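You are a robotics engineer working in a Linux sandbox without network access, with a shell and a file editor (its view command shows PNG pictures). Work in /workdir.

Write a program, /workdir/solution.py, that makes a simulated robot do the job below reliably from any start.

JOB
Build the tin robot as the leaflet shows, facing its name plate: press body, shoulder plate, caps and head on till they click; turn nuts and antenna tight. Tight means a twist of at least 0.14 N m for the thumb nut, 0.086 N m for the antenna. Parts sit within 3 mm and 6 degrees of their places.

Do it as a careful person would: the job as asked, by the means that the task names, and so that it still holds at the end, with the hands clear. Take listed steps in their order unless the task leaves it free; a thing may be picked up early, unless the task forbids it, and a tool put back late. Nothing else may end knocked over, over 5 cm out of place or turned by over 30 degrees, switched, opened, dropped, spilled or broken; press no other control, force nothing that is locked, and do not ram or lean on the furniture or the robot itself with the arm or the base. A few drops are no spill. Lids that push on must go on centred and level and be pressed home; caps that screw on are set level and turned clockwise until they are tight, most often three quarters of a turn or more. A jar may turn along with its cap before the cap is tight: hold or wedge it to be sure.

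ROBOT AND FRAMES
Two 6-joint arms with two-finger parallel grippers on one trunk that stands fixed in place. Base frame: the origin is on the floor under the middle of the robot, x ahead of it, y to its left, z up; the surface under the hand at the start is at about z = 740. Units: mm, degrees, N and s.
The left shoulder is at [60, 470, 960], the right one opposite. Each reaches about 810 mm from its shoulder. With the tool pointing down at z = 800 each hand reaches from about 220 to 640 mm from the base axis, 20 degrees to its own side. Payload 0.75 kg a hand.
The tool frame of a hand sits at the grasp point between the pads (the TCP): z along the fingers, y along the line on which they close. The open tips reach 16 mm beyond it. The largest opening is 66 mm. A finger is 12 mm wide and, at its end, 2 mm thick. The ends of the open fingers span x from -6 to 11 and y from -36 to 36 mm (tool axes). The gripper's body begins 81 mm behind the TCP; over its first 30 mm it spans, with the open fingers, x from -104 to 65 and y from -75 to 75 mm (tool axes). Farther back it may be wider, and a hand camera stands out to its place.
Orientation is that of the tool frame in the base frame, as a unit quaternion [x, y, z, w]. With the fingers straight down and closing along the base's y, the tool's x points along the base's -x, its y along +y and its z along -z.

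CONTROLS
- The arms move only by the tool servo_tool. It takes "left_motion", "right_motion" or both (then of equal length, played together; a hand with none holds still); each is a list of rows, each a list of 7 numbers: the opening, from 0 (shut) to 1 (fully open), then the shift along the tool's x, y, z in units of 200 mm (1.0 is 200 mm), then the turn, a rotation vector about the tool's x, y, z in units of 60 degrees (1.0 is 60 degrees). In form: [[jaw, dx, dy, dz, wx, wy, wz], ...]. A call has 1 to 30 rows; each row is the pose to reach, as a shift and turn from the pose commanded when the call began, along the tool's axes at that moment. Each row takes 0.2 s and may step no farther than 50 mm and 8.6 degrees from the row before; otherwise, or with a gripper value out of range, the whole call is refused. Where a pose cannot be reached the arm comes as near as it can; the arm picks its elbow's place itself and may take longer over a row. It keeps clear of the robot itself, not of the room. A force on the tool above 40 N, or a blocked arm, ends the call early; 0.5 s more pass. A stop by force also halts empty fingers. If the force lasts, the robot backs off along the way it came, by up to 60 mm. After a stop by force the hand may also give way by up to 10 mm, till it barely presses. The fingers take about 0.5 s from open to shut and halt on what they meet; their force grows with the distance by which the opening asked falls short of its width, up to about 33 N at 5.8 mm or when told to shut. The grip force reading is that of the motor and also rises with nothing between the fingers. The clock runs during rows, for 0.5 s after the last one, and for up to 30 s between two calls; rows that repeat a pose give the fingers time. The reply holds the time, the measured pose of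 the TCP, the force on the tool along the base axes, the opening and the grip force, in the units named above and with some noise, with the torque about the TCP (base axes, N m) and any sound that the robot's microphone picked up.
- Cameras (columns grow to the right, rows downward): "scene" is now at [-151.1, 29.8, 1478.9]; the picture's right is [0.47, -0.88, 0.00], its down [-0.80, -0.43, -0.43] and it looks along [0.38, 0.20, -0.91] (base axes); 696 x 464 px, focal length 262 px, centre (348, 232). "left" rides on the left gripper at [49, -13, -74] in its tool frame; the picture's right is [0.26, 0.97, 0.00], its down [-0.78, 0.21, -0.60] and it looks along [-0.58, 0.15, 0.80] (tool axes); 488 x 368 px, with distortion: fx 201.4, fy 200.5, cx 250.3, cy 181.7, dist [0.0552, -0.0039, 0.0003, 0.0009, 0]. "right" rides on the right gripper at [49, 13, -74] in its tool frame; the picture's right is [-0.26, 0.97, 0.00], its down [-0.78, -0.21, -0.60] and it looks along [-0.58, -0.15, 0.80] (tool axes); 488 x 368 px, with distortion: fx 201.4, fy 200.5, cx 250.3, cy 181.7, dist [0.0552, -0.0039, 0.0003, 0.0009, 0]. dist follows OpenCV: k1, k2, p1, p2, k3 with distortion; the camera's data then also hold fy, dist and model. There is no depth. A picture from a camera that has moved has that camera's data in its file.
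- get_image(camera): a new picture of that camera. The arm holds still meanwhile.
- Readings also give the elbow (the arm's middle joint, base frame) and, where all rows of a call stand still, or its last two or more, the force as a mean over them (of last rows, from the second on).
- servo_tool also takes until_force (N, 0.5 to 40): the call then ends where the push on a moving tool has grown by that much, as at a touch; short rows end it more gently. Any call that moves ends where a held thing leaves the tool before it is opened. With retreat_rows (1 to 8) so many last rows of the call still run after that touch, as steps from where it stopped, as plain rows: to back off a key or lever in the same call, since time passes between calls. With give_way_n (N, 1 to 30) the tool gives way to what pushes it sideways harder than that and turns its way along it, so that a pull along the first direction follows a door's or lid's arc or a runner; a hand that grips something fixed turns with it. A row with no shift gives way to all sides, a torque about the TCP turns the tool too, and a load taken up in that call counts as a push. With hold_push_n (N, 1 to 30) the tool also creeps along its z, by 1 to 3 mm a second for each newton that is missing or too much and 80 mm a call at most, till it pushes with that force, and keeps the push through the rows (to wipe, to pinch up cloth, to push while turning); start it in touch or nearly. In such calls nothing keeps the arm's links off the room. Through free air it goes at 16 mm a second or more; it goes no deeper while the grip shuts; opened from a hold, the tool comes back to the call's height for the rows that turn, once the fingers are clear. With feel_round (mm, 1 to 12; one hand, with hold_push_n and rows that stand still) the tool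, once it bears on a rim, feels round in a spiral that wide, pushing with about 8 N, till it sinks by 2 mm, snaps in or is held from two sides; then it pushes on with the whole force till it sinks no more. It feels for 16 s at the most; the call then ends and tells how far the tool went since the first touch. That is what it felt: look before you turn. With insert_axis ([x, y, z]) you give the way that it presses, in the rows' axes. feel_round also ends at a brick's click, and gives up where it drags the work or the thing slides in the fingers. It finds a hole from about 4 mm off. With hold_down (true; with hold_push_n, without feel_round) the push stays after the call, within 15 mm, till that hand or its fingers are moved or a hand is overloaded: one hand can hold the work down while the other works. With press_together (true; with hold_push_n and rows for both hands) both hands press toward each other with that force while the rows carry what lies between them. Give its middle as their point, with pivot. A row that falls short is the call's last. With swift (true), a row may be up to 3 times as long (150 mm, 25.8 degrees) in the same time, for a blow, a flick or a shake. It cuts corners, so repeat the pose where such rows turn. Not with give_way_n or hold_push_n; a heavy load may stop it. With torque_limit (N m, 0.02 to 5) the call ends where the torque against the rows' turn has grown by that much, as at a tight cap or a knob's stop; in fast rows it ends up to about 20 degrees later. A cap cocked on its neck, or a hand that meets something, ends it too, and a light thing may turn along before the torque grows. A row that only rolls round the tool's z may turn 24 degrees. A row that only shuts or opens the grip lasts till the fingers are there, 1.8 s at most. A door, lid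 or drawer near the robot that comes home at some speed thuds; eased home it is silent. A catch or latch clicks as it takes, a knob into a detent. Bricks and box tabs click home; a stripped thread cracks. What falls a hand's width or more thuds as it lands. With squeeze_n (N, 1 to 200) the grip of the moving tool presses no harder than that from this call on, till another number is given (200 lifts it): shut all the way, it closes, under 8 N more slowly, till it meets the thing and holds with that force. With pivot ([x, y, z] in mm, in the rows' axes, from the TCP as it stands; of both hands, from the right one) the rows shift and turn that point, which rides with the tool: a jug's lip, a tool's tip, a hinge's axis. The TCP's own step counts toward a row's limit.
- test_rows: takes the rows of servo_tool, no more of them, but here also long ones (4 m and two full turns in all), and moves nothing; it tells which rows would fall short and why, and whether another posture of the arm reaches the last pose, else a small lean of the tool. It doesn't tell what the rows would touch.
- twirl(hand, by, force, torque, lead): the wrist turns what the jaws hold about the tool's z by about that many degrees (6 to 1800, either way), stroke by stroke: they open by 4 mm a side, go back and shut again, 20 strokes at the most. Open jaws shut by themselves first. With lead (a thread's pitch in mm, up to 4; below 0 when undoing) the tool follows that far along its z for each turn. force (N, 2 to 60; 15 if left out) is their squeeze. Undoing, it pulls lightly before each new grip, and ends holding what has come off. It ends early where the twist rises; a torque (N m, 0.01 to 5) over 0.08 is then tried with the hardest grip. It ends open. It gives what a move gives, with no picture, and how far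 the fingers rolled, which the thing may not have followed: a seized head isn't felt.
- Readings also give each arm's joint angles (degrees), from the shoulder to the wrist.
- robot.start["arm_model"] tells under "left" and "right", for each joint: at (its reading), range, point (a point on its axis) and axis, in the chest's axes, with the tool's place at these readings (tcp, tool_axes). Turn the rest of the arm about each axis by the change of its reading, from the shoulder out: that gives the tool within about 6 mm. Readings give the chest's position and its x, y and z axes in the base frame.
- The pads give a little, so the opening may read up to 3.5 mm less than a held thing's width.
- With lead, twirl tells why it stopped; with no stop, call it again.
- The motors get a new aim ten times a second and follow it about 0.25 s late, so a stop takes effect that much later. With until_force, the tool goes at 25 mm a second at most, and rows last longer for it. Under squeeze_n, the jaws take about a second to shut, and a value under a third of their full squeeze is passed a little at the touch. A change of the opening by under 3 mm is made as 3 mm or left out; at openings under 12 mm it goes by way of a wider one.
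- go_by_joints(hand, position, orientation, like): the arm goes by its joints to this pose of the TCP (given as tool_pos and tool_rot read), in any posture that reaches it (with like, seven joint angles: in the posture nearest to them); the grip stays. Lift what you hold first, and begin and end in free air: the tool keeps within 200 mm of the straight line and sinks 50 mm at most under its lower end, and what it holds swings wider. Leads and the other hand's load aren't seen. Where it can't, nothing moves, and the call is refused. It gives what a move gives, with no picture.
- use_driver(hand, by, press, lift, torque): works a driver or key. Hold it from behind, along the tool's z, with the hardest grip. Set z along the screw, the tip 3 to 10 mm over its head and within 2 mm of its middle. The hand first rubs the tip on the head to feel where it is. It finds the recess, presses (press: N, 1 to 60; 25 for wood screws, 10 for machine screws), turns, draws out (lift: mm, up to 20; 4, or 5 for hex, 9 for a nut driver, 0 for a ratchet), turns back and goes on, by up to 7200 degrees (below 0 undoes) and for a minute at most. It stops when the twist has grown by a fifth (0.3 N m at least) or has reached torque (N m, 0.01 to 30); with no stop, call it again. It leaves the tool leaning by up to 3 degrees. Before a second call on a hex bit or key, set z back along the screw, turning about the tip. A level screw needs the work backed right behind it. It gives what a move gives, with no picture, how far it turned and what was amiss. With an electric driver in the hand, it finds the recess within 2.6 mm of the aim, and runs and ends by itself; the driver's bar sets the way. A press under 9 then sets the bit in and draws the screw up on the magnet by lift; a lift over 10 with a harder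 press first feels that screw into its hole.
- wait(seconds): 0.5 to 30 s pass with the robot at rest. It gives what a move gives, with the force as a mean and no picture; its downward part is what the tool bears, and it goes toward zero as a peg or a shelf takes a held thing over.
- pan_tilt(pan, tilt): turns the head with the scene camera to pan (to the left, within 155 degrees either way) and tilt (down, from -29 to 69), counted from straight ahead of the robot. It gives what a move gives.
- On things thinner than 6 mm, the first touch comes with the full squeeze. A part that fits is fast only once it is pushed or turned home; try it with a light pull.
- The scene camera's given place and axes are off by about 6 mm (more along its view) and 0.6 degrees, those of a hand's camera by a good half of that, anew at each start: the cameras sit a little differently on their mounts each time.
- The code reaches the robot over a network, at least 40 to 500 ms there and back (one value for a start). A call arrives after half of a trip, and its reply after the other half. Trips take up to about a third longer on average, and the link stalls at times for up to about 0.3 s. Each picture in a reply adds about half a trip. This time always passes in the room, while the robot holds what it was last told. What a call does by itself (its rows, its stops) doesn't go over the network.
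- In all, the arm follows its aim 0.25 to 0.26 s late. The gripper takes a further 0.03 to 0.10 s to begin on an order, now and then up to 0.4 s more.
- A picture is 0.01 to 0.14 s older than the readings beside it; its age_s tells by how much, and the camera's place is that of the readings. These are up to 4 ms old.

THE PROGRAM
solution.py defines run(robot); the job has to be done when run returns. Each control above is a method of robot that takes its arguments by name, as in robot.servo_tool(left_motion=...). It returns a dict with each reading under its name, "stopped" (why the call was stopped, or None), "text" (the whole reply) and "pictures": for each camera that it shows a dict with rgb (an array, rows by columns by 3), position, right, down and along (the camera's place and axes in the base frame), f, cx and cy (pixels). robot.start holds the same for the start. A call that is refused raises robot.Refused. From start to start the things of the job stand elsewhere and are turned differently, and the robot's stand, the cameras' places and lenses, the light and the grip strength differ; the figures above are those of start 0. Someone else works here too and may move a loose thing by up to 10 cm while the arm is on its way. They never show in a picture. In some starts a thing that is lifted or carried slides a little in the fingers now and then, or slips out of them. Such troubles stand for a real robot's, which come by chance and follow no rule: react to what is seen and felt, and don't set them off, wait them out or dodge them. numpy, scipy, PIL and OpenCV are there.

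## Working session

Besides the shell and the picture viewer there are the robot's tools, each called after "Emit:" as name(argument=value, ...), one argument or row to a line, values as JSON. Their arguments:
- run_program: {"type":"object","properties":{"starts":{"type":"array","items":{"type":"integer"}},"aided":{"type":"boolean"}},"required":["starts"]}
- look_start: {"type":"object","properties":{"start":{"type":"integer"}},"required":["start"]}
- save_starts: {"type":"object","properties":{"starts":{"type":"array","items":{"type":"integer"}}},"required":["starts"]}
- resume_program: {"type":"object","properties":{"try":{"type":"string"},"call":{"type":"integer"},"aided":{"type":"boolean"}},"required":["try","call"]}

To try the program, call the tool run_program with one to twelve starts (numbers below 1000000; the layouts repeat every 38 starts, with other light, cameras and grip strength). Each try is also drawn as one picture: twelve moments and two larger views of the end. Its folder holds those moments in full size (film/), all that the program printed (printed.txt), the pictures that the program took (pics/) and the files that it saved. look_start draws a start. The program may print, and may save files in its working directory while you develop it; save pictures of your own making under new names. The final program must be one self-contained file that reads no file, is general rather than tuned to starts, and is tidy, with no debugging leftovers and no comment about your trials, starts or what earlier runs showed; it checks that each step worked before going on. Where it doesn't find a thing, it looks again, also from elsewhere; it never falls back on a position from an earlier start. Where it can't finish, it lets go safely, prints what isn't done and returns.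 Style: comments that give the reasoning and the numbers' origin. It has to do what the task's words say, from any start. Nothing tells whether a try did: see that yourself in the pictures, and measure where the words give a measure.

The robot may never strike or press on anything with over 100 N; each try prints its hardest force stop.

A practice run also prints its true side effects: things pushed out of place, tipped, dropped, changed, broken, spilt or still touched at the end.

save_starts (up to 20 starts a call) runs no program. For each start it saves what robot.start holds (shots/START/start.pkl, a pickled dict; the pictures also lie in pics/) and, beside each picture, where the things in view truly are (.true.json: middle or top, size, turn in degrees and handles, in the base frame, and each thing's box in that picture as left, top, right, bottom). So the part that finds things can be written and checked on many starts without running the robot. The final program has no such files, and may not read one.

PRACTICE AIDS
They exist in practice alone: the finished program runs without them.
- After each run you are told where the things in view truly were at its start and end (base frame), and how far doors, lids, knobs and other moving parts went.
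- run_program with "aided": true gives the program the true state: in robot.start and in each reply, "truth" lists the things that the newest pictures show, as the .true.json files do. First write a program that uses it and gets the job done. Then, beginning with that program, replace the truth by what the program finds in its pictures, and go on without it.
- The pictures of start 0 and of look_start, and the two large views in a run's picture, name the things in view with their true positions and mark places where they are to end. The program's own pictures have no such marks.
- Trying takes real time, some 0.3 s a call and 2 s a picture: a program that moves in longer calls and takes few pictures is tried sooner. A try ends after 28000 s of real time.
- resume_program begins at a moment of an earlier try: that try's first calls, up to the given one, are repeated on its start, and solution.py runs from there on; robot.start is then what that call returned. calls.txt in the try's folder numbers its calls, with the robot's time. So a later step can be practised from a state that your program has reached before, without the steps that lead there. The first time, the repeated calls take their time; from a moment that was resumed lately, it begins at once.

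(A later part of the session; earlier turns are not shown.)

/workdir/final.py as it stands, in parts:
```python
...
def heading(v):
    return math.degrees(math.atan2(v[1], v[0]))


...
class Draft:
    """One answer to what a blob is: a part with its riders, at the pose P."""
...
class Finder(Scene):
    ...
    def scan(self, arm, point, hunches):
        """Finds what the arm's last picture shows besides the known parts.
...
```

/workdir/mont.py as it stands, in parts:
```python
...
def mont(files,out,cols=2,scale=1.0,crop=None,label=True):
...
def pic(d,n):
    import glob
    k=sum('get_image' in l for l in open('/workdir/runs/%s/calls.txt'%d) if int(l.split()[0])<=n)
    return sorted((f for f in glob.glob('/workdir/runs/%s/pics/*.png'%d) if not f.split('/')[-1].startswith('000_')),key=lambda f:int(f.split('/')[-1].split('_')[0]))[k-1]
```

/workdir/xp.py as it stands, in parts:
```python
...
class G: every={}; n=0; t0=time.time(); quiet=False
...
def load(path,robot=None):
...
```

```bash
cd /workdir; cat src/h_handle.py
```

```text
# ---------------------------------------------------------------------------
# Picking parts up and setting them down, till the left hand holds one as it is to go on.
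# ---------------------------------------------------------------------------

PAD = np.array([3.0, 0.0, 12.2])    # The middle of the pads in the tool's axes, 4 mm from the fingertips.
STEEPEST = 56                       # With more lean than this, the cameras come down to the table.


class Grip:
    """Two faces to take a part by. A grip that isn't `final` only serves to move or turn the part.

    A `flat` grip is for a thin part that has fallen over: the fingertips' corners take it by its edges.
    With it, the part has to be let go `short` of its place, as the fingers are in the way."""

    def __init__(self, centre, axis, width, final=True, room=22.0, pad=PAD, flat=False, short=0.0):
        self.centre, self.axis, self.width, self.final = np.array(centre, float), axis, width, final
        self.room, self.pad, self.flat, self.short = room, pad, flat, short


ON_AXIS = PAD * [0, 1, 1]           # What is to be twirled has to sit on the wrist's axis.
GRIPS = {
    # A rod slips out of the narrow fingertips when the stand is slid, so it is taken 16 mm deeper, and aslant.
    'stand': [Grip((s * 22, 6, 41), X, 5.6, room=14, pad=PAD - 16 * Z) for s in BOTH],
    'foot': [Grip((0, 0, 9), Y, 56.4), Grip((0, 0, 9), X, 31.4, False)],
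    'leg': [Grip((0, 0, 36), X, 24), Grip((0, 0, 41), X, 24, False, pad=PAD + 1.5 * Z)],
    'hip': [Grip((0, 0, 9.8), Y, 45.1, room=12), Grip((0, 0, 2.5), Y, 56, False)],
    'nut': [Grip((0, 0, 8.5), X, 19.4, pad=ON_AXIS)],
    # The body lies on its only side that is narrow enough for the fingers, so it is turned by a side wall.
    'body': [Grip((0, 0, 62), Y, 56)] + [Grip((x, y, z), X, 4, False, 18) for y, z, x in product((-12, 12), (66, 6), (-38, 38))],
    'motor': [Grip((0, 0, 30), X, 35.2), Grip((0, 0, 30), Y, 25.3), Grip((0, 0, 17), X, 35.2, False),
              Grip((0, 0, 17), Y, 25.3, False)],
    # Held at the outer end of its wing, the key leaves room for a hand that leans over the body.
    'key': [Grip((2, 0, 4), Y, 3.8), Grip((6, 0, 9), Y, 3.8), Grip((0, 0, 10), X, 25.4, room=14, flat=True, short=12)],
    'panel': [Grip((0, 0, 30), Y, 3.8), Grip((0, 0, 29), X, 55.8, flat=True)],
    'shoulder': [Grip((0, 0, 29), Y, 11.8), Grip((0, 0, 29), X, 11.8)],
    'arm': [Grip((0, 0, 8.5), X, 20.8), Grip((0, -30, 8), X, 14.3, False)],
    'cap': [Grip((0, 0, 6.5), X, 21)],
    'ring': [Grip((0, 0, 6), X, 29.8)],
    # The pads have to cover the head's round ears, or they slide off them.
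    # Lying, it can also be taken by its top and bottom, above its rod.
    'head': [Grip((0, 0, 28), Y, 41.6), Grip((0, 0, 20.3), X, 53.8, False, pad=PAD - 5 * Z)]
    + [Grip((*spot, 18.5), Z, 37, False) for spot in ((0, 11), (0, -11), (12, 0), (-12, 0))],
    'crown': [Grip((0, 0, 6), X, 31.4), Grip((0, 0, 3.5), X, 31.4, False)],
    'antenna': [Grip((0, 0, 8.5), X, 17.4, pad=ON_AXIS)],
}


class Grasp:
    """A grip with a direction for the hand; H is the tool's pose in the part's frame.

    The hand is spun about the part's z, skewed off the faces, and tilted about the line that it shuts on.
    A slewed grasp is also turned off the faces about the direction `up`; it only serves to fetch a far part nearer."""

    def __init__(self, grip, spin, tilt, skew=0, slew=0, up=Z, room=None):
        self.grip, self.spin, self.tilt, self.skew, self.slew = grip, spin, tilt, skew, slew
        pole = X if grip.axis is Z else Z
        self.across = turn(pole, spin)[:3, :3] @ grip.axis
        axes = turn(up, slew)[:3, :3] @ np.c_[np.cross(self.across, -pole), self.across, -pole]
        self.H = pose(grip.centre, axes) @ turn(X, skew) @ turn(Y, tilt) @ shift(*-grip.pad)
        self.gape = min(grip.width / math.cos(slew * RAD) + (room or grip.room) + 0.3 * abs(slew), Arm.FULL)


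@cache
def grasps(kind):
    spins = range(0, 360, ROUND if REPEAT.get(kind) == ROUND or kind == 'stand' else 180)
    # What stands in the rack can't be turned, but has some play in its slot; a skew gives 20 mm more reach.
    skews = (0, -6, 6) if kind in RACKED else (0,)
    tilts = [*range(-170, 181, 10), -55, -45, 45, 55]
    options = (Grasp(grip, spin, tilt, skew) for grip in GRIPS[kind] for spin in spins for tilt in tilts for skew in skews
               if not grip.flat or abs(tilt) >= 40 and not skew)

    def fits(grasp):
        balls = moved(grasp.H, hand_balls(grasp.gape))
        return SHAPES[kind].gaps(balls[:, :3], balls[:, 3]).min() >= 0

    return list(filter(fits, options))


class Handler(Finder):
    BACK = 45.0     # The hand looks from this far before a grasp, and leaves by as much.

    def tool_for(self, P, grasp):
        """The tool's pose for a grasp, lifted where a fingertip would come within 1.3 mm of the table."""
        T = P @ grasp.H
        lowest = apply(T, [(x, y * grasp.grip.width / 2, 16.2) for x in (-1.3, 8.6) for y in BOTH])[:, 2].min()
        return raised(T, np.clip(TABLE_Z + 1.3 - lowest, 0, 7 if grasp.grip.flat else 3))

    def room(self, arm, part, P, grasp, obstacles):
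        """The readings for a grasp of the part at P, and the least gap on the way in; None if it can't be done."""
        T = self.tool_for(P, grasp)
        q = arm.posture(T)
        if q is None:
            return None
        way = [q] + [arm.posture(U, q, 2.0) for U in (T @ shift(0, 0, -20), T @ shift(0, 0, -self.BACK), raised(T, 30))]
        if any(p is None for p in way):
            return None
        gape = grasp.gape
        balls = np.concatenate([arm.balls(p, gape) for p in way[:3]])
        if balls[:, 2].min() < TABLE_Z + 1.5 or part.shape.gaps(apply(inv(P), balls[:, :3]), balls[:, 3]).min() < 0:
            return None
        # The fingertips may come close to the table; for this test they are lifted off it.
        balls[:, 2] = np.maximum(balls[:, 2], np.where(balls[:, 3] < 5, TABLE_Z + 12, 0))
        gap = self.gaps(arm, balls, obstacles, ()).min()
        return (q, gap) if gap > 2.5 else None

    def holds(self, arm, part, P, obstacles, options):
        """Yields those of the grasps that the arm can take the part by, with their costs; upright and near ones first."""
        if not options:
            return
        tools = P @ np.array([g.H for g in options])
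        wrists = tools[:, :3, 3] - tools[:, :3, 2] * arm.linkage.hand - arm.linkage.shoulder
        lean, span = np.degrees(np.arccos(np.clip(-tools[:, 2, 2], -1, 1))), np.linalg.norm(wrists, axis=1)
        # The camera is best on the shoulder's side of the hand, where the wrist's roll is in its middle.
        roll = np.abs(wrap(np.degrees(np.arctan2(-tools[:, 1, 0], -tools[:, 0, 0]) - np.arctan2(wrists[:, 1], wrists[:, 0]))))
        costs = lean + 0.1 * roll + 0.3 * np.maximum(span - 560, 0) + 0.2 * np.maximum(300 - span, 0)
        costs += [6 * abs(grasp.skew) + abs(grasp.slew) + 3 * GRIPS[part.kind].index(grasp.grip)
                  + 100 * grasp.grip.flat for grasp in options]
        # Chance keeps a grasp that has failed from being tried over and over.
        costs += 25 * part.misses * np.random.random(len(options))
        for k in np.argsort(costs):
            if lean[k] < STEEPEST and span[k] < 605 and abs(tools[k, 2, 1]) < 0.2:
                found = self.room(arm, part, P, options[k], obstacles)
                if found:
                    yield costs[k] + 3 * max(10 - found[1], 0), options[k]

    def best_holds(self, arm, part, obstacles, options, count=8):
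        return sorted(islice(self.holds(arm, part, part.T, obstacles, options), count), key=lambda hold: hold[0])

    def spots(self, part, arm, obstacles):
        """Free places on the table for the part: near it, and well within the left arm's reach."""
        grid = np.stack(np.meshgrid(np.arange(200, 720, 15.0), np.arange(-600, 850, 15.0)), -1).reshape(-1, 2)
        radius = np.linalg.norm(np.sort(part.shape.high - part.shape.low)[1:]) / 2
        grid = grid[self.beyond_table(grid) < -min(radius, 35) - 20]
        P, gaps = np.c_[grid, np.full(len(grid), TABLE_Z + 10)], np.full(len(grid), 30.0)
        for T, shape in obstacles:
            gaps = np.minimum(gaps, shape.gaps(apply(inv(T), P), np.full(len(P), radius)))
        reach, own = (np.linalg.norm(grid - a.linkage.shoulder[:2], axis=1) for a in (self.left, arm))
        costs = (0.15 * np.linalg.norm(grid - part.centre[:2], axis=1) - 2 * gaps + np.maximum(reach - 520, 0)
                 + 0.5 * np.maximum(320 - reach, 0) + 0.3 * np.maximum(own - 560, 0) + 0.6 * np.maximum(self.beyond_table(grid) + 90, 0))
        chosen = []
        for k in np.argsort(costs):
            if gaps[k] > 10 and own[k] < 720 and all(np.linalg.norm(grid[k] - spot) > 35 for spot in chosen):
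                chosen.append(grid[k])
                if len(chosen) == 30:
                    break
        return chosen

    def places(self, arm, part, grasp, up, spot, obstacles):
        """Yields the poses in which the arm can set the part down from this grasp, with `up` upward."""
        if grasp.H[:3, 2] @ up > -math.cos(STEEPEST * RAD):
            return
        options = []
        for yaw in range(0, 360, 20):
            P = shift(*spot) @ turn(Z, yaw) @ resting(part.shape, up)
            T = P @ grasp.H
            if np.linalg.norm(T[:3, 3] - T[:3, 2] * arm.linkage.hand - arm.linkage.shoulder) < 605:
                q = arm.posture(T)
                if q is not None:
                    options.append((abs(q[3]) + 0.3 * abs(q[5]) + 2 * max(45 - q[2], 0) + max(30 - q[4], 0), yaw, P))
        for _, _, P in sorted(options)[:10]:
            found = self.room(arm, part, P, grasp, obstacles)
            if found and found[1] > 6:
                yield P

    def next_move(self, part, finals, keep_out=(), ignored=()):
        """The arm and the grasp for the part's next move, and where to set it down (None: it stays in the hand).

        `finals` are the grasps that the part can go on with. With `keep_out`, it only has to leave those shapes.
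        Returns None if no move gains anything."""
        obstacles = self.obstacles([part, part.host, *ignored])
        if not keep_out:
            for _, grasp in self.best_holds(self.left, part, obstacles, finals):
                return self.left, grasp, None
        up, later, every = part.T[2, :3], self.obstacles([part]) + list(keep_out), grasps(part.kind)
        righting = [grasp for grasp in every if grasp.H[2, 2] < -math.cos(52 * RAD)]

        def upright(grasp, lean=40):
            # Where the hand would have to lean by over 45 degrees, the part is set down aslant and rocks upright.
            way = -grasp.H[:3, 2]
            return turn(np.cross(Z, way), angle_between(way, Z) - lean)[:3, 2] if way[2] < 0.7 else Z

        def can(arms, P, options):
            return any(next(self.holds(arm, part, P, later, options), None) for arm in arms)

        def nearer(P):
            reach, was = (np.linalg.norm((T[:3, 3] - self.left.linkage.shoulder)[:2]) for T in (P, part.T))
            return up[2] < 0.9 or bool(keep_out) or reach < was - 40 or can([self.left], P, every[::7]) and not can([self.left], part.T, every)

        # In the order of how much a move gains: which grasps serve, which way is up then, and what must hold there.
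        aims = [(righting, upright, lambda P: can([self.left], P, finals)), (righting, upright, nearer)]
        if part.kind in RACKED and up[2] < 0.9:
            aims = [(every, lambda grasp: up, lambda P: can([self.left], P, finals))]
        if up[2] < -0.5:
            # What lies upside down is first set on its side; what can't stand there, aslant on an edge, to tip upright.
            lean = 40 if any(abs(rest[2]) < 0.2 for rest in RESTS[part.kind]) else 52
            aims.append(([g for g in every if 0.5 < g.H[2, 2] < 0.65], lambda grasp: upright(grasp, lean), lambda P: True))
        if up[2] < 0.9:
            aims.append((every, lambda grasp: up, lambda P: can(self.arms, P, righting)))
        slewed = (Grasp(g.grip, g.spin, g.tilt, 0, slew, up) for g in every for slew in (0, -15, 15, -30, 30, -45, 45)
                  if abs(g.across @ up) < 0.1 and g.H[:3, 2] @ up < -0.5 and (part.kind not in RACKED or not slew) and part.host is None)
        aims.append((slewed, lambda grasp: up, lambda P: can(self.arms, P, righting)))
        for options, upward, serves in aims:
            options = list(options)
            picks = [(cost, arm, grasp) for arm in self.arms for cost, grasp in self.best_holds(arm, part, obstacles, options)]
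            # A hand that leans reaches farther, so such grasps are tried too, after the best.
            picks += [(cost + 100, arm, grasp) for arm in self.arms for cost, grasp in
                      self.best_holds(arm, part, obstacles, [g for g in options if abs(g.tilt) >= 30], 4)]
            spots = {arm: self.spots(part, arm, later) for arm in {pick[1] for pick in picks}}
            for first, last in ((0, 4), (4, 30)):
                for _, arm, grasp in sorted(picks, key=lambda pick: pick[0]):
                    for spot in spots[arm][first:last]:
                        tries = 1 if REPEAT.get(part.kind) == ROUND and upward(grasp) is Z else 5
                        for P in islice(self.places(arm, part, grasp, upward(grasp), spot, later), tries):
                            if serves(settled(part.shape, P)):
                                return arm, grasp, P
        return None

    def sight(self, arm, part, search):
        """Measures a loose part from where the hand is."""
        self.belief.loosen(part.guess, [1, 1, 0, 0, 0, 1.5] if part.host is None else np.full(6, 0.3))
        together = [part] + [other for other in self.parts if other.root is part.root and other is not part]
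        if self.look([arm], together, reaches=(8, 4, 2), search=search)[part] < FOUND + 0.1:
            if part.built and part.host:
                raise Trouble('the %s is not seen in its place' % part.kind)
            self.seek(arm, part)
        part.doubted = False

    def close_on(self, arm, part, grasp):
        """Grips the part. Returns False, with the hand still empty, if the part isn't where it was."""
        planned, grip = part.T, grasp.grip
        self.park(arm.other)
        self.travel(arm, arm.posture(self.tool_for(planned, grasp) @ shift(0, 0, -self.BACK), None, 0.5), Arm.FULL)
        for search in (24, 0, 0):
            before = part.T
            self.sight(arm, part, search)
            T = self.tool_for(part.T, grasp)
            if np.linalg.norm(part.centre - apply(planned, part.shape.centre)) > 25:
                part.misses = 0         # Someone has moved it, which is not the grasp's fault.
                return False
            if not self.room(arm, part, part.T, grasp, self.obstacles([part, part.host])):
                return False
            change = to_step(inv(before) @ part.T)
            if np.linalg.norm(change[:3]) < 3 and np.linalg.norm(change[3:]) < 6:
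                break
            arm.glide(T @ shift(0, 0, -35))
        part.ups = RESTS[part.kind]
        # On a part that lies flat, the fingertips brush the table.
        T = raised(T, -2 * grip.flat)
        arm.land(T @ shift(0, 0, -30), T, 5, grasp.gape, not grip.flat)
        miss = to_step(inv(T) @ arm.T)
        note('  grasp miss', miss, arm.force, arm.bias)
        if miss[2] < -4 - grip.flat:
            arm.glide(T @ shift(0, 0, -self.BACK))
            raise Trouble('the fingers met something on the way to the %s' % part.kind)
        arm.grip(0)
        for height in (2, 4):
            # Fingers that stay too wide have caught a wider step of the part, just below the grip.
            if arm.opening > grip.width + 1.5 and not grasp.slew and not grip.flat:
                note('  too wide', arm.opening)
                arm.grip(grasp.gape)
                arm.land(raised(T, height + 8), raised(T, height), 3)
                arm.grip(0)
        # The pads give, so the opening reads up to 3.5 mm under the width.
        if not max(grip.width - 5, 0.3) < arm.opening < (grasp.gape - 3 if grasp.slew else grip.width + 1.5):
            width = arm.opening
            arm.grip(grasp.gape)
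            arm.glide(arm.T @ shift(0, 0, -self.BACK))
            raise Trouble('the fingers shut to %.1f mm on the %s' % (width, part.kind))
        return True

    def pick(self, arm, part, grasp):
        part.misses += 1
        if not self.close_on(arm, part, grasp):
            return False
        # The shutting fingers centre the part and square it up.
        held, grip = inv(arm.T) @ part.T, grasp.grip
        middle, across = apply(held, grip.centre), held[:3, :3] @ grasp.across
        squared = turn(np.cross(across, Y), angle_between(across, Y) * (0.6 if grasp.slew and grip.width > 5 else 1))
        held = shift(middle[0], 0, middle[2]) @ squared @ shift(*-middle) @ held
        self.put(part, arm, held, [1.2, 0.3, 0.8, 1.5, 2, 1], grip.pad)
        arm.grasp, arm.stops = grasp, 0
        arm.glide(raised(arm.T, 30), step=10)
        self.gauge([arm], part)
        part.misses = 0
        return True

    def empty(self, arm):
        width = arm.grasp.grip.width
        return arm.opening < max(min(width - 6, 0.7 * width), 0.3)

    def gauge(self, viewers, part, beside=(), enough=0.62):
        """Measures how the part sits in the hand. Till `enough` of its edges are found, it tries slides and swings."""
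        arm = part.host
        if self.empty(arm):
            raise Trouble('the %s has left the fingers' % part.kind)
        if arm.grasp.slew:
            return
        for viewer in viewers:
            viewer.shoot()
        self.belief.loosen(part.guess, [0.6, 0.1, 0.6, 0.5, 1, 0.3])
        start, results = self.belief.save(), []
        slides = [(0, 0, 0)] + [(x, z, a) for a in (0, -12, 12) for x, z in ((0, 4), (4, 2), (-4, 2), (0, 8), (0, -4))]
        for x, z, angle in slides:
            self.belief.restore(start)
            if results:
                self.belief.loosen(part.guess, [2, 0.5, 2, 2, 6, 2])
                part.guess.move([x, 0, z, 0, angle, 0])
            results.append((self.fit(viewers, [part, *beside], (8, 4, 2))[part], self.belief.save()))
            if results[-1][0] > enough:
                break
            if len(results) == 1 and part in self.hidden:
                return
        found, best = max(results, key=lambda result: result[0] + 0.08 * (result is results[0]))
        self.belief.restore(best)
        note('  in hand', to_step(arm.grasp.H @ inv(arm.T) @ part.T), arm.opening)
        # Against a background of its own colour a part shows few edges, so one that was seen before is given more credit.
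        if found < (0.75 * FOUND if beside else FOUND):
            raise Trouble('the %s is not seen in the fingers' % part.kind)

    def let_go(self, arm, gape, back):
        """Opens the fingers and draws them back, or else up."""
        arm.grip(gape)
        ways = [arm.T @ shift(0, 0, -back), raised(arm.T, back), arm.T @ shift(0, 0, -back / 2)]
        arm.glide(next((T for T in ways if arm.posture(T, arm.q, 1.0) is not None), ways[-1]), step=12)

    def lowered(self, arm, P):
        """The part's pose P, turned about the upright so that the hand keeps the heading that was planned for it."""
        M = P @ arm.grasp.H @ inv(arm.T) @ arm.held.T @ inv(P)
        middle = shift(*apply(P, arm.held.shape.centre))
        return middle @ turn(Z, heading([M[0, 0] + M[1, 1], M[1, 0] - M[0, 1]])) @ inv(middle) @ P

    def feel_down(self, arm):
        """Lowers a part that sits in the fingers nobody knows how, till it keeps the soft arm from following."""
        top, part = arm.T, arm.held
        for depth in range(4, 60, 4):
            arm.glide(raised(top, -depth), step=4)
            if arm.T[2, 3] > top[2, 3] - depth + 3:
                break
        note('  felt down', depth, arm.force)
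        self.lose(part)
        self.let_go(arm, arm.opening + 20, self.BACK)

    def set_down(self, arm, P):
        part = arm.held
        self.park(arm.other)
        start = arm.posture(raised(self.lowered(arm, P) @ inv(part.T) @ arm.T, 25), None, 0.5)
        if start is None:
            raise Trouble('the %s can not be set down as it is held' % part.kind)
        self.travel(arm, start)
        try:
            self.gauge([arm], part)
        except Trouble:
            if not self.empty(arm):
                self.feel_down(arm)
            raise
        P = self.lowered(arm, P)
        T = P @ inv(part.T) @ arm.T
        # It is aimed 1 mm into the table, so that the part surely stands before the fingers open.
        arm.land(raised(T, 15), raised(T, -1), 3, free=False)
        note('  set down miss', to_step(inv(T) @ arm.T), arm.force)
        P = shift(*((part.centre - apply(P, part.shape.centre)) * [1, 1, 0])) @ P
        self.lay(part, settled(part.shape, P), 2, 3)
        self.let_go(arm, arm.grasp.gape, self.BACK)
        # What was held askew has swung in the fingers, what can't stand has tipped over, and a thin part may have.
        if part.kind in RACKED:
            part.ups = RESTS[part.kind]
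        if (arm.grasp.slew or 0.17 < part.T[2, 2] < 0.9
                or part.kind in RACKED and self.look([arm], [part], reaches=(8, 4, 2), search=12)[part] < 0.58):
            point = part.centre
            self.lose(part)
            self.inspect(point)
            if not part.guess:
                raise Trouble('the %s was not seen again after it was set down' % part.kind)

    def put_away(self, arm):
        """Sets down what the hand holds, with as little turning as may be."""
        part, obstacles = arm.held, self.obstacles()
        ups = sorted(RESTS[part.kind], key=lambda up: -up @ part.T[2, :3])
        for up, spot in product(ups, self.spots(part, arm, obstacles)):
            for P in self.places(arm, part, arm.grasp, up, spot, obstacles):
                return self.set_down(arm, P)
        raise Trouble('there is no place to set the %s down' % part.kind)

    def shove(self, point, radius):
        """Pushes a thing that can't be made out or gripped with the fingertips, so that it comes to lie in the open."""
        obstacles, options = self.obstacles(), []
        for arm, yaw in product(self.arms, range(0, 360, 30)):
            frame = shift(*point[:2], TABLE_Z) @ turn(Z, yaw)
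            end = apply(frame, [[30 + radius, 0, 10]])
            if arm.held or self.beyond_table(end[0]) > -40:
                continue
            crowded = -min(shape.gaps(apply(inv(T), end), np.array([radius]))[0] for T, shape in obstacles)
            # Chance keeps a second try from being the same as the first.
            cost = 2 * crowded + 0.3 * abs(np.linalg.norm(end - arm.linkage.shoulder) - 480) + 30 * np.random.random()
            # The fingertips pass 6 mm over the table, or as far over the stand's plate.
            for height, half, pitch, lean in product((6, 21), (0, 180), (0, -20, 20, -40, 40), (0, -25, 25)):
                hand = shift(0, 0, height) @ turn(X, lean) @ downward(np.zeros(3), half, pitch) @ shift(-3.6, 0, -16.2)
                path = [frame @ shift(x, 0, z) @ hand for x, z in ((-radius - 12, 60), (-radius - 12, 0), (0, 0), (30, 0), (20, 60))]
                options.append((cost + abs(pitch) + abs(lean) + 3 * height, arm, path))
        for _, arm, path in sorted(options, key=lambda option: option[0]):
            way = [arm.posture(T) for T in path]
            if all(q is not None and np.abs(q - way[0]).max() < 50 for q in way) and all(
                    self.gaps(arm, arm.balls(q, 12), obstacles, ()).min() > 2 for q in way):
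                note('shove', arm.side, point, path[3][:3, 3] - path[2][:3, 3], path[2][:3, 2:])
                self.park(arm.other)
                self.travel(arm, way[0], 12)
                arm.glide(*path[1:], step=8)
                return

    def loose(self):
        return [part for part in self.parts if part.host is None and not part.built and part.kind != 'rack']

    def upright_grasps(self, part):
        return [g for g in grasps(part.kind) if g.grip.final and not g.tilt]

    def make_room(self, part, finals, keep_out):
        """Moves away a loose neighbour that keeps the hands from the part. Returns False if there is none."""
        others = [other for other in self.loose() if other is not part]
        move = self.next_move(part, finals, keep_out, others)
        hands_room = [(shift(*part.centre[:2], TABLE_Z), Shape(rod(360, 0, 100, BLACK)))]
        for other in others if move else []:
            if not self.room(move[0], part, part.T, move[1], [(other.T, other.shape)]):
                note('blocker', other.kind, other.centre)
                self.fetch(other, self.upright_grasps(other), [*keep_out, *hands_room], False)
                return True
        return False

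    def fetch(self, part, finals, keep_out=(), may_clear=True):
        """Moves the part till the left hand holds it by a final grasp, or till it has left the shapes `keep_out`."""
        for _ in range(8):
            stubborn = part.misses > 2 and part.host is None
            move = None if stubborn else self.next_move(part, finals, keep_out)
            if move is None:
                if may_clear and not stubborn and self.make_room(part, finals, keep_out):
                    continue
                if part.host is None:
                    self.lose(part)
                    self.shove(part.whence, part.shape.radius)
                    part.misses = 0
                raise Trouble('no hand can get at the %s' % part.kind)
            arm, grasp, place = move
            note('move', part.kind, arm.side, grasp.grip.centre, grasp.spin, grasp.tilt, grasp.slew, part.centre, place is not None and place[:3, 3])
            if self.pick(arm, part, grasp):
                if place is None:
                    return
                self.set_down(arm, place)
                if keep_out:
                    return
        raise Trouble('the %s could not be brought to hand' % part.kind)
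```

View /workdir/v/a.png

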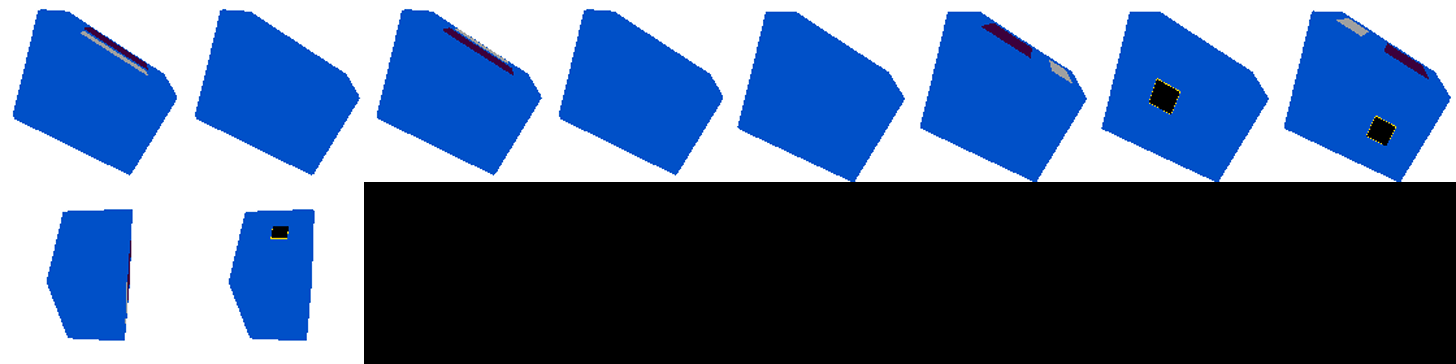

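```bash
cd /workdir; python - <<'E'
from mont import *
import cv2
ims=[]
for n in (424,426,428):
    im=cv2.imread(pic('068_start65',n)) if isinstance(pic('068_start65',n),str) else pic('068_start65',n)
    ims.append(im)
mont(ims,'v/b.png',3,1.0)
E
cat mont.py
```

```text
import sys,cv2,numpy as np
def mont(files,out,cols=2,scale=1.0,crop=None,label=True):
    ims=[]
    for f in files:
        im=cv2.imread(f) if isinstance(f,str) else f
        if crop: im=im[crop[1]:crop[3],crop[0]:crop[2]]
        im=cv2.resize(im,None,fx=scale,fy=scale,interpolation=cv2.INTER_CUBIC if scale>=1 else cv2.INTER_AREA)
        if label and isinstance(f,str): cv2.putText(im,'/'.join(f.split('/')[-3:]).replace('pics/',''),(2,12),0,0.45,(0,255,255),1)
        ims.append(im)
    h=max(i.shape[0] for i in ims); w=max(i.shape[1] for i in ims)
    rows=(len(ims)+cols-1)//cols
    M=np.zeros((rows*h,cols*w,3),np.uint8)
    for k,i in enumerate(ims):
        M[k//cols*h:k//cols*h+i.shape[0],k%cols*w:k%cols*w+i.shape[1]]=i
    cv2.imwrite(out,M)
if __name__=='__main__':
    mont(sys.argv[4:],sys.argv[1],int(sys.argv[2]),float(sys.argv[3]))
def pic(d,n):
    import glob
    k=sum('get_image' in l for l in open('/workdir/runs/%s/calls.txt'%d) if int(l.split()[0])<=n)
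    return sorted((f for f in glob.glob('/workdir/runs/%s/pics/*.png'%d) if not f.split('/')[-1].startswith('000_')),key=lambda f:int(f.split('/')[-1].split('_')[0]))[k-1]
```

View /workdir/v/b.png

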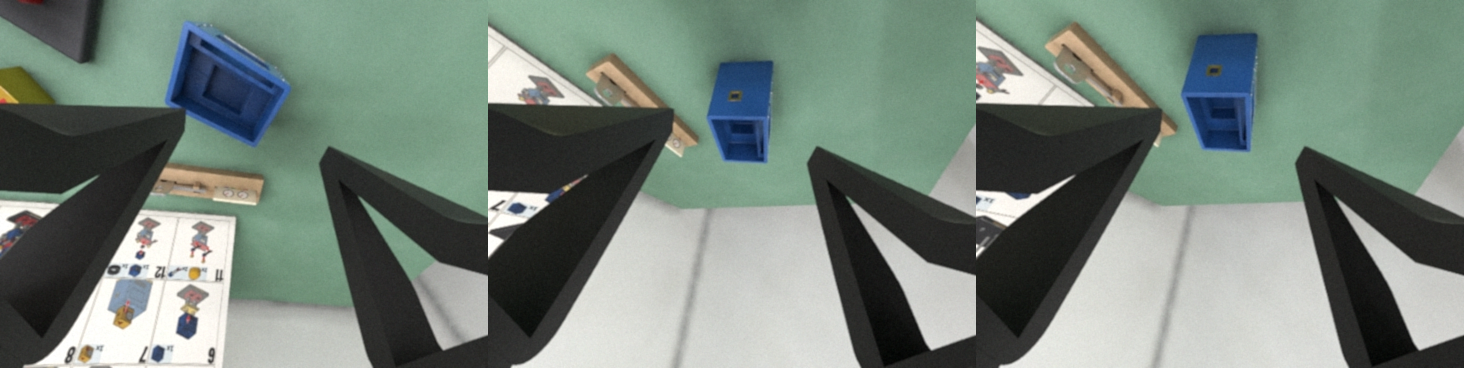

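```bash
cd /workdir; cp -r src src_bak10; cat > t.py <<'E'
from xp import *
G.quiet=True
import dev
old=Draft.sharpen
def sh(s,view,f):
    g=s.gain; old(s,view,f); print('  sharpen',s.part.kind,s.rest[2,:3].round(1),int(heading((s.P@inv(s.rest))[:3,0])),int(g),int(s.gain),round(s.support,2))
Draft.sharpen=sh
olds=Draft.settle
def se(s,view,blob):
    r=olds(s,view,blob)
    if s.part.kind=='body' and not r: print('  fail',s.rest[2,:3].round(1),int(heading((s.P@inv(s.rest))[:3,0])),len(blob))
    return r
Draft.settle=se
sc=load('068_start65/ck_426.pkl')
h=[]; p=sc.scan(sc.left,sc.point,h)
E
python t.py
```

```text
  sharpen body [ 0.  0. -1.] 67 6665 6962 0.78
  sharpen body [ 0.  0. -1.] -112 6542 6869 0.69
  sharpen body [ 0.  0. -1.] 71 6004 6942 0.58
  sharpen body [ 0.  0. -1.] -117 5677 6721 0.59
```

```bash
cd /workdir; cat src/f_scene.py
```

```text
# ---------------------------------------------------------------------------
# What the program knows of the table, and how the arms move over it.
# ---------------------------------------------------------------------------

def downward(point, yaw=0.0, pitch=0.0):
    """A tool pointing down with its camera behind it as it faces `yaw`; `pitch` swings the fingers ahead."""
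    return shift(*point) @ turn(Z, yaw) @ turn(Y, 180 - pitch)


def raised(T, height):
    return shift(0, 0, height) @ T


class Part:
    """A thing on the table, in a hand or in its place; its chain leads from the base frame to it."""

    def __init__(self, kind):
        self.kind, self.shape = kind, SHAPES[kind]
        self.guess, self.links = None, []       # It has no guess while it is missing.
        self.host = None                        # The part or arm that it rides on.
        self.built = kind == 'stand'
        self.ups = RESTS[kind][:1]              # Which of its directions may be upward.
        self.doubted = False                    # Whether its place rests on one picture alone.
        self.whence = np.zeros(3)               # Where it was before it was lost.
        self.misses = 0                         # How often in a row a hand has gone for it in vain.

    @property
    def chain(self):
        host = self.host
        return ([] if host is None else [host.tool] if isinstance(host, Arm) else host.chain) + self.links

    @property
    def root(self):
        return self.host.root if isinstance(self.host, Part) else self

    @property
    def T(self):
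        return follow(self.chain)[0]

    @property
    def centre(self):
        return apply(self.T, self.shape.centre)


class Scene:
    def __init__(self, robot):
        self.robot, self.belief = robot, Belief()
        self.left, self.right = self.arms = [Arm(robot, side, self.belief) for side in ('left', 'right')]
        self.left.other, self.right.other = self.right, self.left
        self.fixtures = [(np.eye(4), DECK)]     # The poses and shapes of what is only in the way.
        self.table = None                       # The outline of the table's top, as far as it was seen.
        self.kit = [Part(kind) for kind in SHAPES for _ in range(2 if kind in TWINS else 1)]
        for part in self.kit:
            if part.kind in RACKED:
                self.put(part, self.first('rack'), shift(*RACKED[part.kind]), [1, 0.5, 0.5, 2, 1, 1])
        for arm in self.arms:
            self.place_camera(arm)

    @property
    def parts(self):
        """The parts whose places are known."""
        return [part for part in self.kit if part.root.guess]

    def first(self, kind):
        return next(part for part in self.kit if part.kind == kind)

    def put(self, part, host, T, spread, about=None):
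        """Gives the part a new guess: T in the frame of its host, which is a part, an arm or None for the table.

        The spread counts along the host's axes, and its turns are about the part's middle or the point `about`."""
        self.forget(part)
        middle = shift(*(apply(T, part.shape.centre) if about is None else about))
        part.guess = self.belief.add(Guess(middle), spread)
        part.host, part.links = host, [part.guess, inv(middle) @ T]
        if host in self.arms:
            host.held = part

    def lay(self, part, T, slack=3.0, spin=4.0):
        self.put(part, None, T, [slack, slack, 0.15, 0.1, 0.1, spin])
        part.ups = [T[2, :3]]

    def forget(self, part):
        self.belief.drop(part.guess)
        if part.host in self.arms:
            part.host.held = None
        part.guess, part.links, part.host = None, [], None

    def lose(self, part):
        """A part that fell or was struck may lie any way up."""
        part.whence = part.centre if part.guess else part.whence
        self.forget(part)
        part.ups = RESTS[part.kind]

    # Looking.

    def fingers(self, viewer, arm, weight=0.0):
        chain = [Back(viewer.mount)] + ([] if arm is viewer else [Back(viewer.tool), arm.tool])
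        return [Sighting(viewer.picture, FINGERS[s], chain + [shift(0, s * arm.opening / 2, 0)], weight) for s in BOTH]

    def place_camera(self, arm):
        """The fingers show where the hand's camera truly sits. Their long edges are easily taken for
        one another, so the fit is begun from all over the mount's scatter, and the best one is kept."""
        start, fingers, fits = self.belief.save(), self.fingers(arm, arm, 1.0), []
        for offset in product((-4, 0, 4), (-4, 0, 4), (-9, -3, 3, 9)):
            for reaches in ((14, 8, 4), (8, 4, 2)):
                self.belief.restore(start)
                arm.mount.move([*offset, 0, 0, 0])
                self.belief.fit(fingers, reaches)
                offset = arm.mount.away_from(arm.told_mount)[:3]
            fits.append((sum(finger.support for finger in fingers), self.belief.save()))
        self.belief.restore(max(fits, key=lambda fit: fit[0])[1])
        note('camera', arm.side, arm.mount.away_from(arm.told_mount), np.sort([fit[0] / 2 for fit in fits])[::-4])

    def sightings(self, viewer, wanted):
        """The wanted parts as the viewer's last picture should show them, followed by all that may hide them."""
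        eye = [Back(viewer.mount), Back(viewer.tool)]
        found = [Sighting(viewer.picture, part.shape, eye + part.chain) for part in wanted]
        found += [Sighting(viewer.picture, part.shape, eye + part.chain, 0.0) for part in self.parts if part not in wanted]
        found += [Sighting(viewer.picture, PALM, eye + [viewer.other.tool], 0.0), Sighting(viewer.picture, DECK, eye, 0.0)]
        return found + self.fingers(viewer, viewer) + self.fingers(viewer, viewer.other)

    def snap(self, viewer, parts, reach):
        """Shifts the guesses so that the parts cover the right colours, up to `reach` pixels away."""
        sightings = self.sightings(viewer, parts)
        offset, _ = best_shift(sightings, reach)
        first = sightings[0]
        chain = first.chain + [shift(*first.shape.centre)]
        T, cov = follow(chain)[0], self.belief.cov
        ray = viewer.picture.rays(viewer.picture.project(T[:3, 3]) + offset)[0]
        self.belief.pin(chain, pose(ray * np.linalg.norm(T[:3, 3]), T), [1.5, 1.5, 1.5, 99, 99, 99])
        self.belief.cov = cov

    def fit(self, viewers, parts, reaches=(6, 3, 2), search=0):
        """Fits the parts to the viewers' last pictures. Returns the share of each part's edges that was found.

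        A part that isn't found must not bend the calibration, so the fit is then made again without it.
        Of what is built, some 75 % of the edges are found if it is in its place, and 10 % if it has moved."""
        for again in (False, True):
            saved = self.belief.save()
            if search:
                self.snap(viewers[0], parts, search)
            views = [self.sightings(viewer, parts) for viewer in viewers]
            self.belief.fit([s for view in views for s in view], reaches)
            if again or not search or self.belief.jump(saved) < 6:
                break
            # So wide a jump rather means that things on the table are not where they were thought to be.
            note('  jump', self.belief.jump(saved), [part.kind for part in parts])
            self.belief.restore(saved)
            for root in {part.root for part in parts if part.root.host is None}:
                self.belief.loosen(root.guess, [10, 10, 0, 0, 0, 5])
        seen = {part: sum(view[k].seen for view in views) for k, part in enumerate(parts)}
        found = {part: sum(view[k].seen * view[k].support for view in views) / max(seen[part], 8)
                 for k, part in enumerate(parts)}
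        for part in parts:
            # The side of a leg that lies mirrors the table, which hides a quarter of its edges.
            found[part] /= 0.75 if part.kind == 'leg' and abs(part.T[2, 2]) < 0.5 else 1
        note_fit(self, viewers, views, parts, found, seen, self.belief.jump(saved))
        self.seen, self.hidden = seen, [part for part in parts if seen[part] < 8]
        built = [(seen[part], found[part]) for part in parts if part.built]
        self.robot_seen = sum(count * share for count, share in built) >= 0.33 * sum(count for count, _ in built)
        good = [part for part in parts if found[part] > FOUND or part in self.hidden]
        if len(good) < len(parts):
            self.belief.restore(saved)
            if good:
                self.belief.fit([s for viewer in viewers for s in self.sightings(viewer, good)], reaches)
        return found

    def look(self, viewers, parts, **how):
        for viewer in viewers:
            viewer.shoot()
        return self.fit(viewers, parts, **how)

    def aimed(self, arm, point, axes, distance, spot=(0, -0.2)):
        """The tool's pose with these axes that has the point in view just beyond the fingertips."""
        return pose(point - axes[:3, :3] @ apply(arm.mount.value, unit([*spot, 1]) * distance), axes)

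    # Keeping clear.

    def obstacles(self, skip=()):
        return [(part.T, part.shape) for part in self.parts
                if part not in skip and not isinstance(part.host, Arm)] + self.fixtures

    def load(self, arm):
        """The balls of what the arm holds, in the tool's axes."""
        return moved(inv(arm.T) @ arm.held.T, arm.held.shape.balls) if arm.held else np.zeros((0, 4))

    def gaps(self, arm, balls, obstacles, others=None):
        """How far each ball is from the table, the obstacles, the arm's own foot and the other arm (up to 30 mm)."""
        P, r = balls[:, :3], balls[:, 3]
        gaps = np.minimum(P[:, 2] - TABLE_Z - r, 30)
        for T, shape in obstacles:
            gaps = np.minimum(gaps, shape.gaps(apply(inv(T), P), r))
        foot = np.linalg.norm(P[:, :2] - arm.linkage.shoulder[:2], axis=1) - r - 110
        gaps = np.minimum(gaps, np.where(r < Arm.GIRTH, np.maximum(foot, P[:, 2] - r - arm.linkage.shoulder[2] - 50), 30))
        if others is None:
            others = np.r_[arm.other.balls(), moved(arm.other.T, self.load(arm.other))]
        if len(others):
            # The robot refuses moves that bring its arms within some 20 mm of each other.
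            gaps = np.minimum(gaps, (cdist(P, others[:, :3]) - others[:, 3]).min(1) - r - 20)
        return gaps

    def free(self, arm, corners, obstacles, margin, ends=(0, -1)):
        """Whether a path of readings keeps the margin clear of everything, or as much as its given ends allow."""
        path = [corners[0]]
        for a, b in zip(corners, corners[1:]):
            path += list(np.linspace(a, b, 2 + int((np.abs(b - a) * [10, 10, 7, 4, 4, 2]).sum() / 14))[1:])
        load, opening = self.load(arm), max(arm.opening, arm.jaw)
        balls = np.array([np.r_[arm.balls(q, opening), moved(arm.tool.at(q)[0], load)] for q in path])
        gaps = self.gaps(arm, balls.reshape(-1, 4), obstacles).reshape(len(path), -1)
        wanted = np.full(gaps.shape, margin)
        for end in ends:
            away = np.linalg.norm(balls[..., :3] - balls[end, :, :3], axis=2)
            wanted = np.minimum(wanted, gaps[end].min() - 1.5 + 0.12 * away)
        return (gaps >= wanted).all()

    def exits(self, arm, q, height, obstacles, margin):
        """Yields free ways from q up to a height: straight up, toward the shoulder or out to a side."""
        T = arm.tool.at(q)[0]
        inward = heading(arm.linkage.shoulder - T[:3, 3])
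        asides = [shift(*(turn(Z, inward + angle)[:3, 0] * length)) for angle, length in (
            (0, 0), (0, 50), (90, 60), (-90, 60), (180, 60), (0, 120), (60, 130), (-60, 130), (0, 220))]
        if arm.held and height > T[2, 3]:
            # What falls may bounce by half its height, so a load only goes up away from the table's edge, if it can.
            options = [shift(*(turn(Z, angle)[:3, 0] * length)) for length in (0, 50, 100, 150) for angle in range(0, 360, 30)]
            asides[:0] = islice((aside for aside in options[11:] if self.beyond_table((aside @ T)[:2, 3]) < (TABLE_Z - height) * 0.6), 8)
        for aside in asides:
            low, top = (arm.posture(aside @ raised(T, max(z - T[2, 3], 0)), q, 1.0) for z in (0, height))
            for way in ([q, top], [q, low, top]):
                if all(p is not None for p in way) and self.free(arm, way, obstacles, margin, [0]):
                    yield way
                    break

    def route(self, arm, goal):
        """The lowest free path: a part that slips has the least way to fall."""
        obstacles = self.obstacles()
        for margin in (15.0, 7.0):
            if self.free(arm, [arm.q, goal], obstacles, margin):
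                return [goal]
            for height in (815, 860, 910, 970, 1040, 1120):
                ups, downs = (list(islice(self.exits(arm, q, height, obstacles, margin), 3)) for q in (arm.q, goal))
                for up, down in product(ups, downs):
                    if self.free(arm, [up[-1], down[-1]], obstacles, margin):
                        return up[1:] + down[::-1]
        return None

    def travel(self, arm, goal, jaw=None):
        """Takes the arm through free air to these readings; the other arm makes way if need be."""
        if goal is None:
            raise Trouble('a place is out of reach of the %s arm' % arm.side)
        # Each call counts from the one before, so the command drifts: by a millimetre in ten calls.
        if not arm.sure or arm.calls > 10 and not arm.held:
            arm.regain_aim()
        balls = np.r_[arm.balls(goal), moved(arm.tool.at(goal)[0], self.load(arm))]
        crowded = (self.gaps(arm, balls, ()) < np.minimum(self.gaps(arm, balls, (), ()), 5)).any()
        corners = None if crowded and not self.parked(arm.other) else self.route(arm, goal)
        if corners is None and not self.parked(arm.other) and not arm.other.held:
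            self.park(arm.other)
            corners = self.route(arm, goal)
        if corners is None:
            raise Trouble('no free way was found for the %s arm' % arm.side)
        aims, last = [], arm.q
        for q in corners:
            if np.abs(q - last).max() > 0.2 or q is goal:
                # The arm follows 0.25 s late; a repeated row keeps it from cutting the corner.
                aims += arm.lead([q], last) * (1 if q is goal else 2)
                last = q
        arm.play(aims, jaw)

    def rest_posture(self, arm):
        """High up and on the arm's own side, with the wrist rolled as it is."""
        inward = -np.sign(arm.linkage.shoulder[1])
        return np.array([arm.linkage.sign * inward * 10, -12, 100, 0, 85, arm.q[5]])

    def parked(self, arm):
        return np.abs(arm.q - self.rest_posture(arm)).max() < 4

    def park(self, arm):
        if not self.parked(arm):
            goal = self.rest_posture(arm)
            if self.route(arm, goal) is None:
                raise Trouble('the %s arm has no free way out' % arm.side)
            self.travel(arm, goal)

    def watch(self, viewer, point, subjects, worker_postures=()):
        """Brings the viewer's camera to where it sees the most of the subjects from the side, clear of the other arm."""
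        worker, obstacles = viewer.other, self.obstacles()
        others = np.concatenate([worker.balls(q) for q in [worker.q, *worker_postures]]
                                + [moved(worker.T, self.load(worker))])
        facing = heading(point - viewer.linkage.shoulder)
        sightings = [s for s in self.sightings(viewer, subjects) if s.chain[1:2] and isinstance(s.chain[1], Back)]
        places = [follow(s.chain[2:])[0] for s in sightings]
        own, options = self.fingers(viewer, viewer), []
        for yaw in facing + np.arange(-75, 76, 15):
            for pitch in (45, 30, 15, 60):
                for distance in (190, 215, 240, 280):
                    T = self.aimed(viewer, point, downward(point, yaw, pitch), distance)
                    q = viewer.posture(T)
                    if q is None or self.gaps(viewer, viewer.balls(q), obstacles, others).min() < 12:
                        continue
                    for s, place in zip(sightings, places):
                        s.chain = [inv(T @ viewer.mount.value) @ place]
                    lay_out(sightings + own, 5)
                    merit = np.sqrt([s.weights.sum() for s in sightings[:len(subjects)]]).prod() ** (1 / len(subjects))
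                    options.append((merit * (1 - np.abs(q - viewer.q).sum() / 3000), q))
                    break
        for _, q in sorted(options, key=lambda option: -option[0])[:4]:
            if self.route(viewer, q) is not None:
                self.travel(viewer, q, Arm.FULL)
                return True
        return False
```

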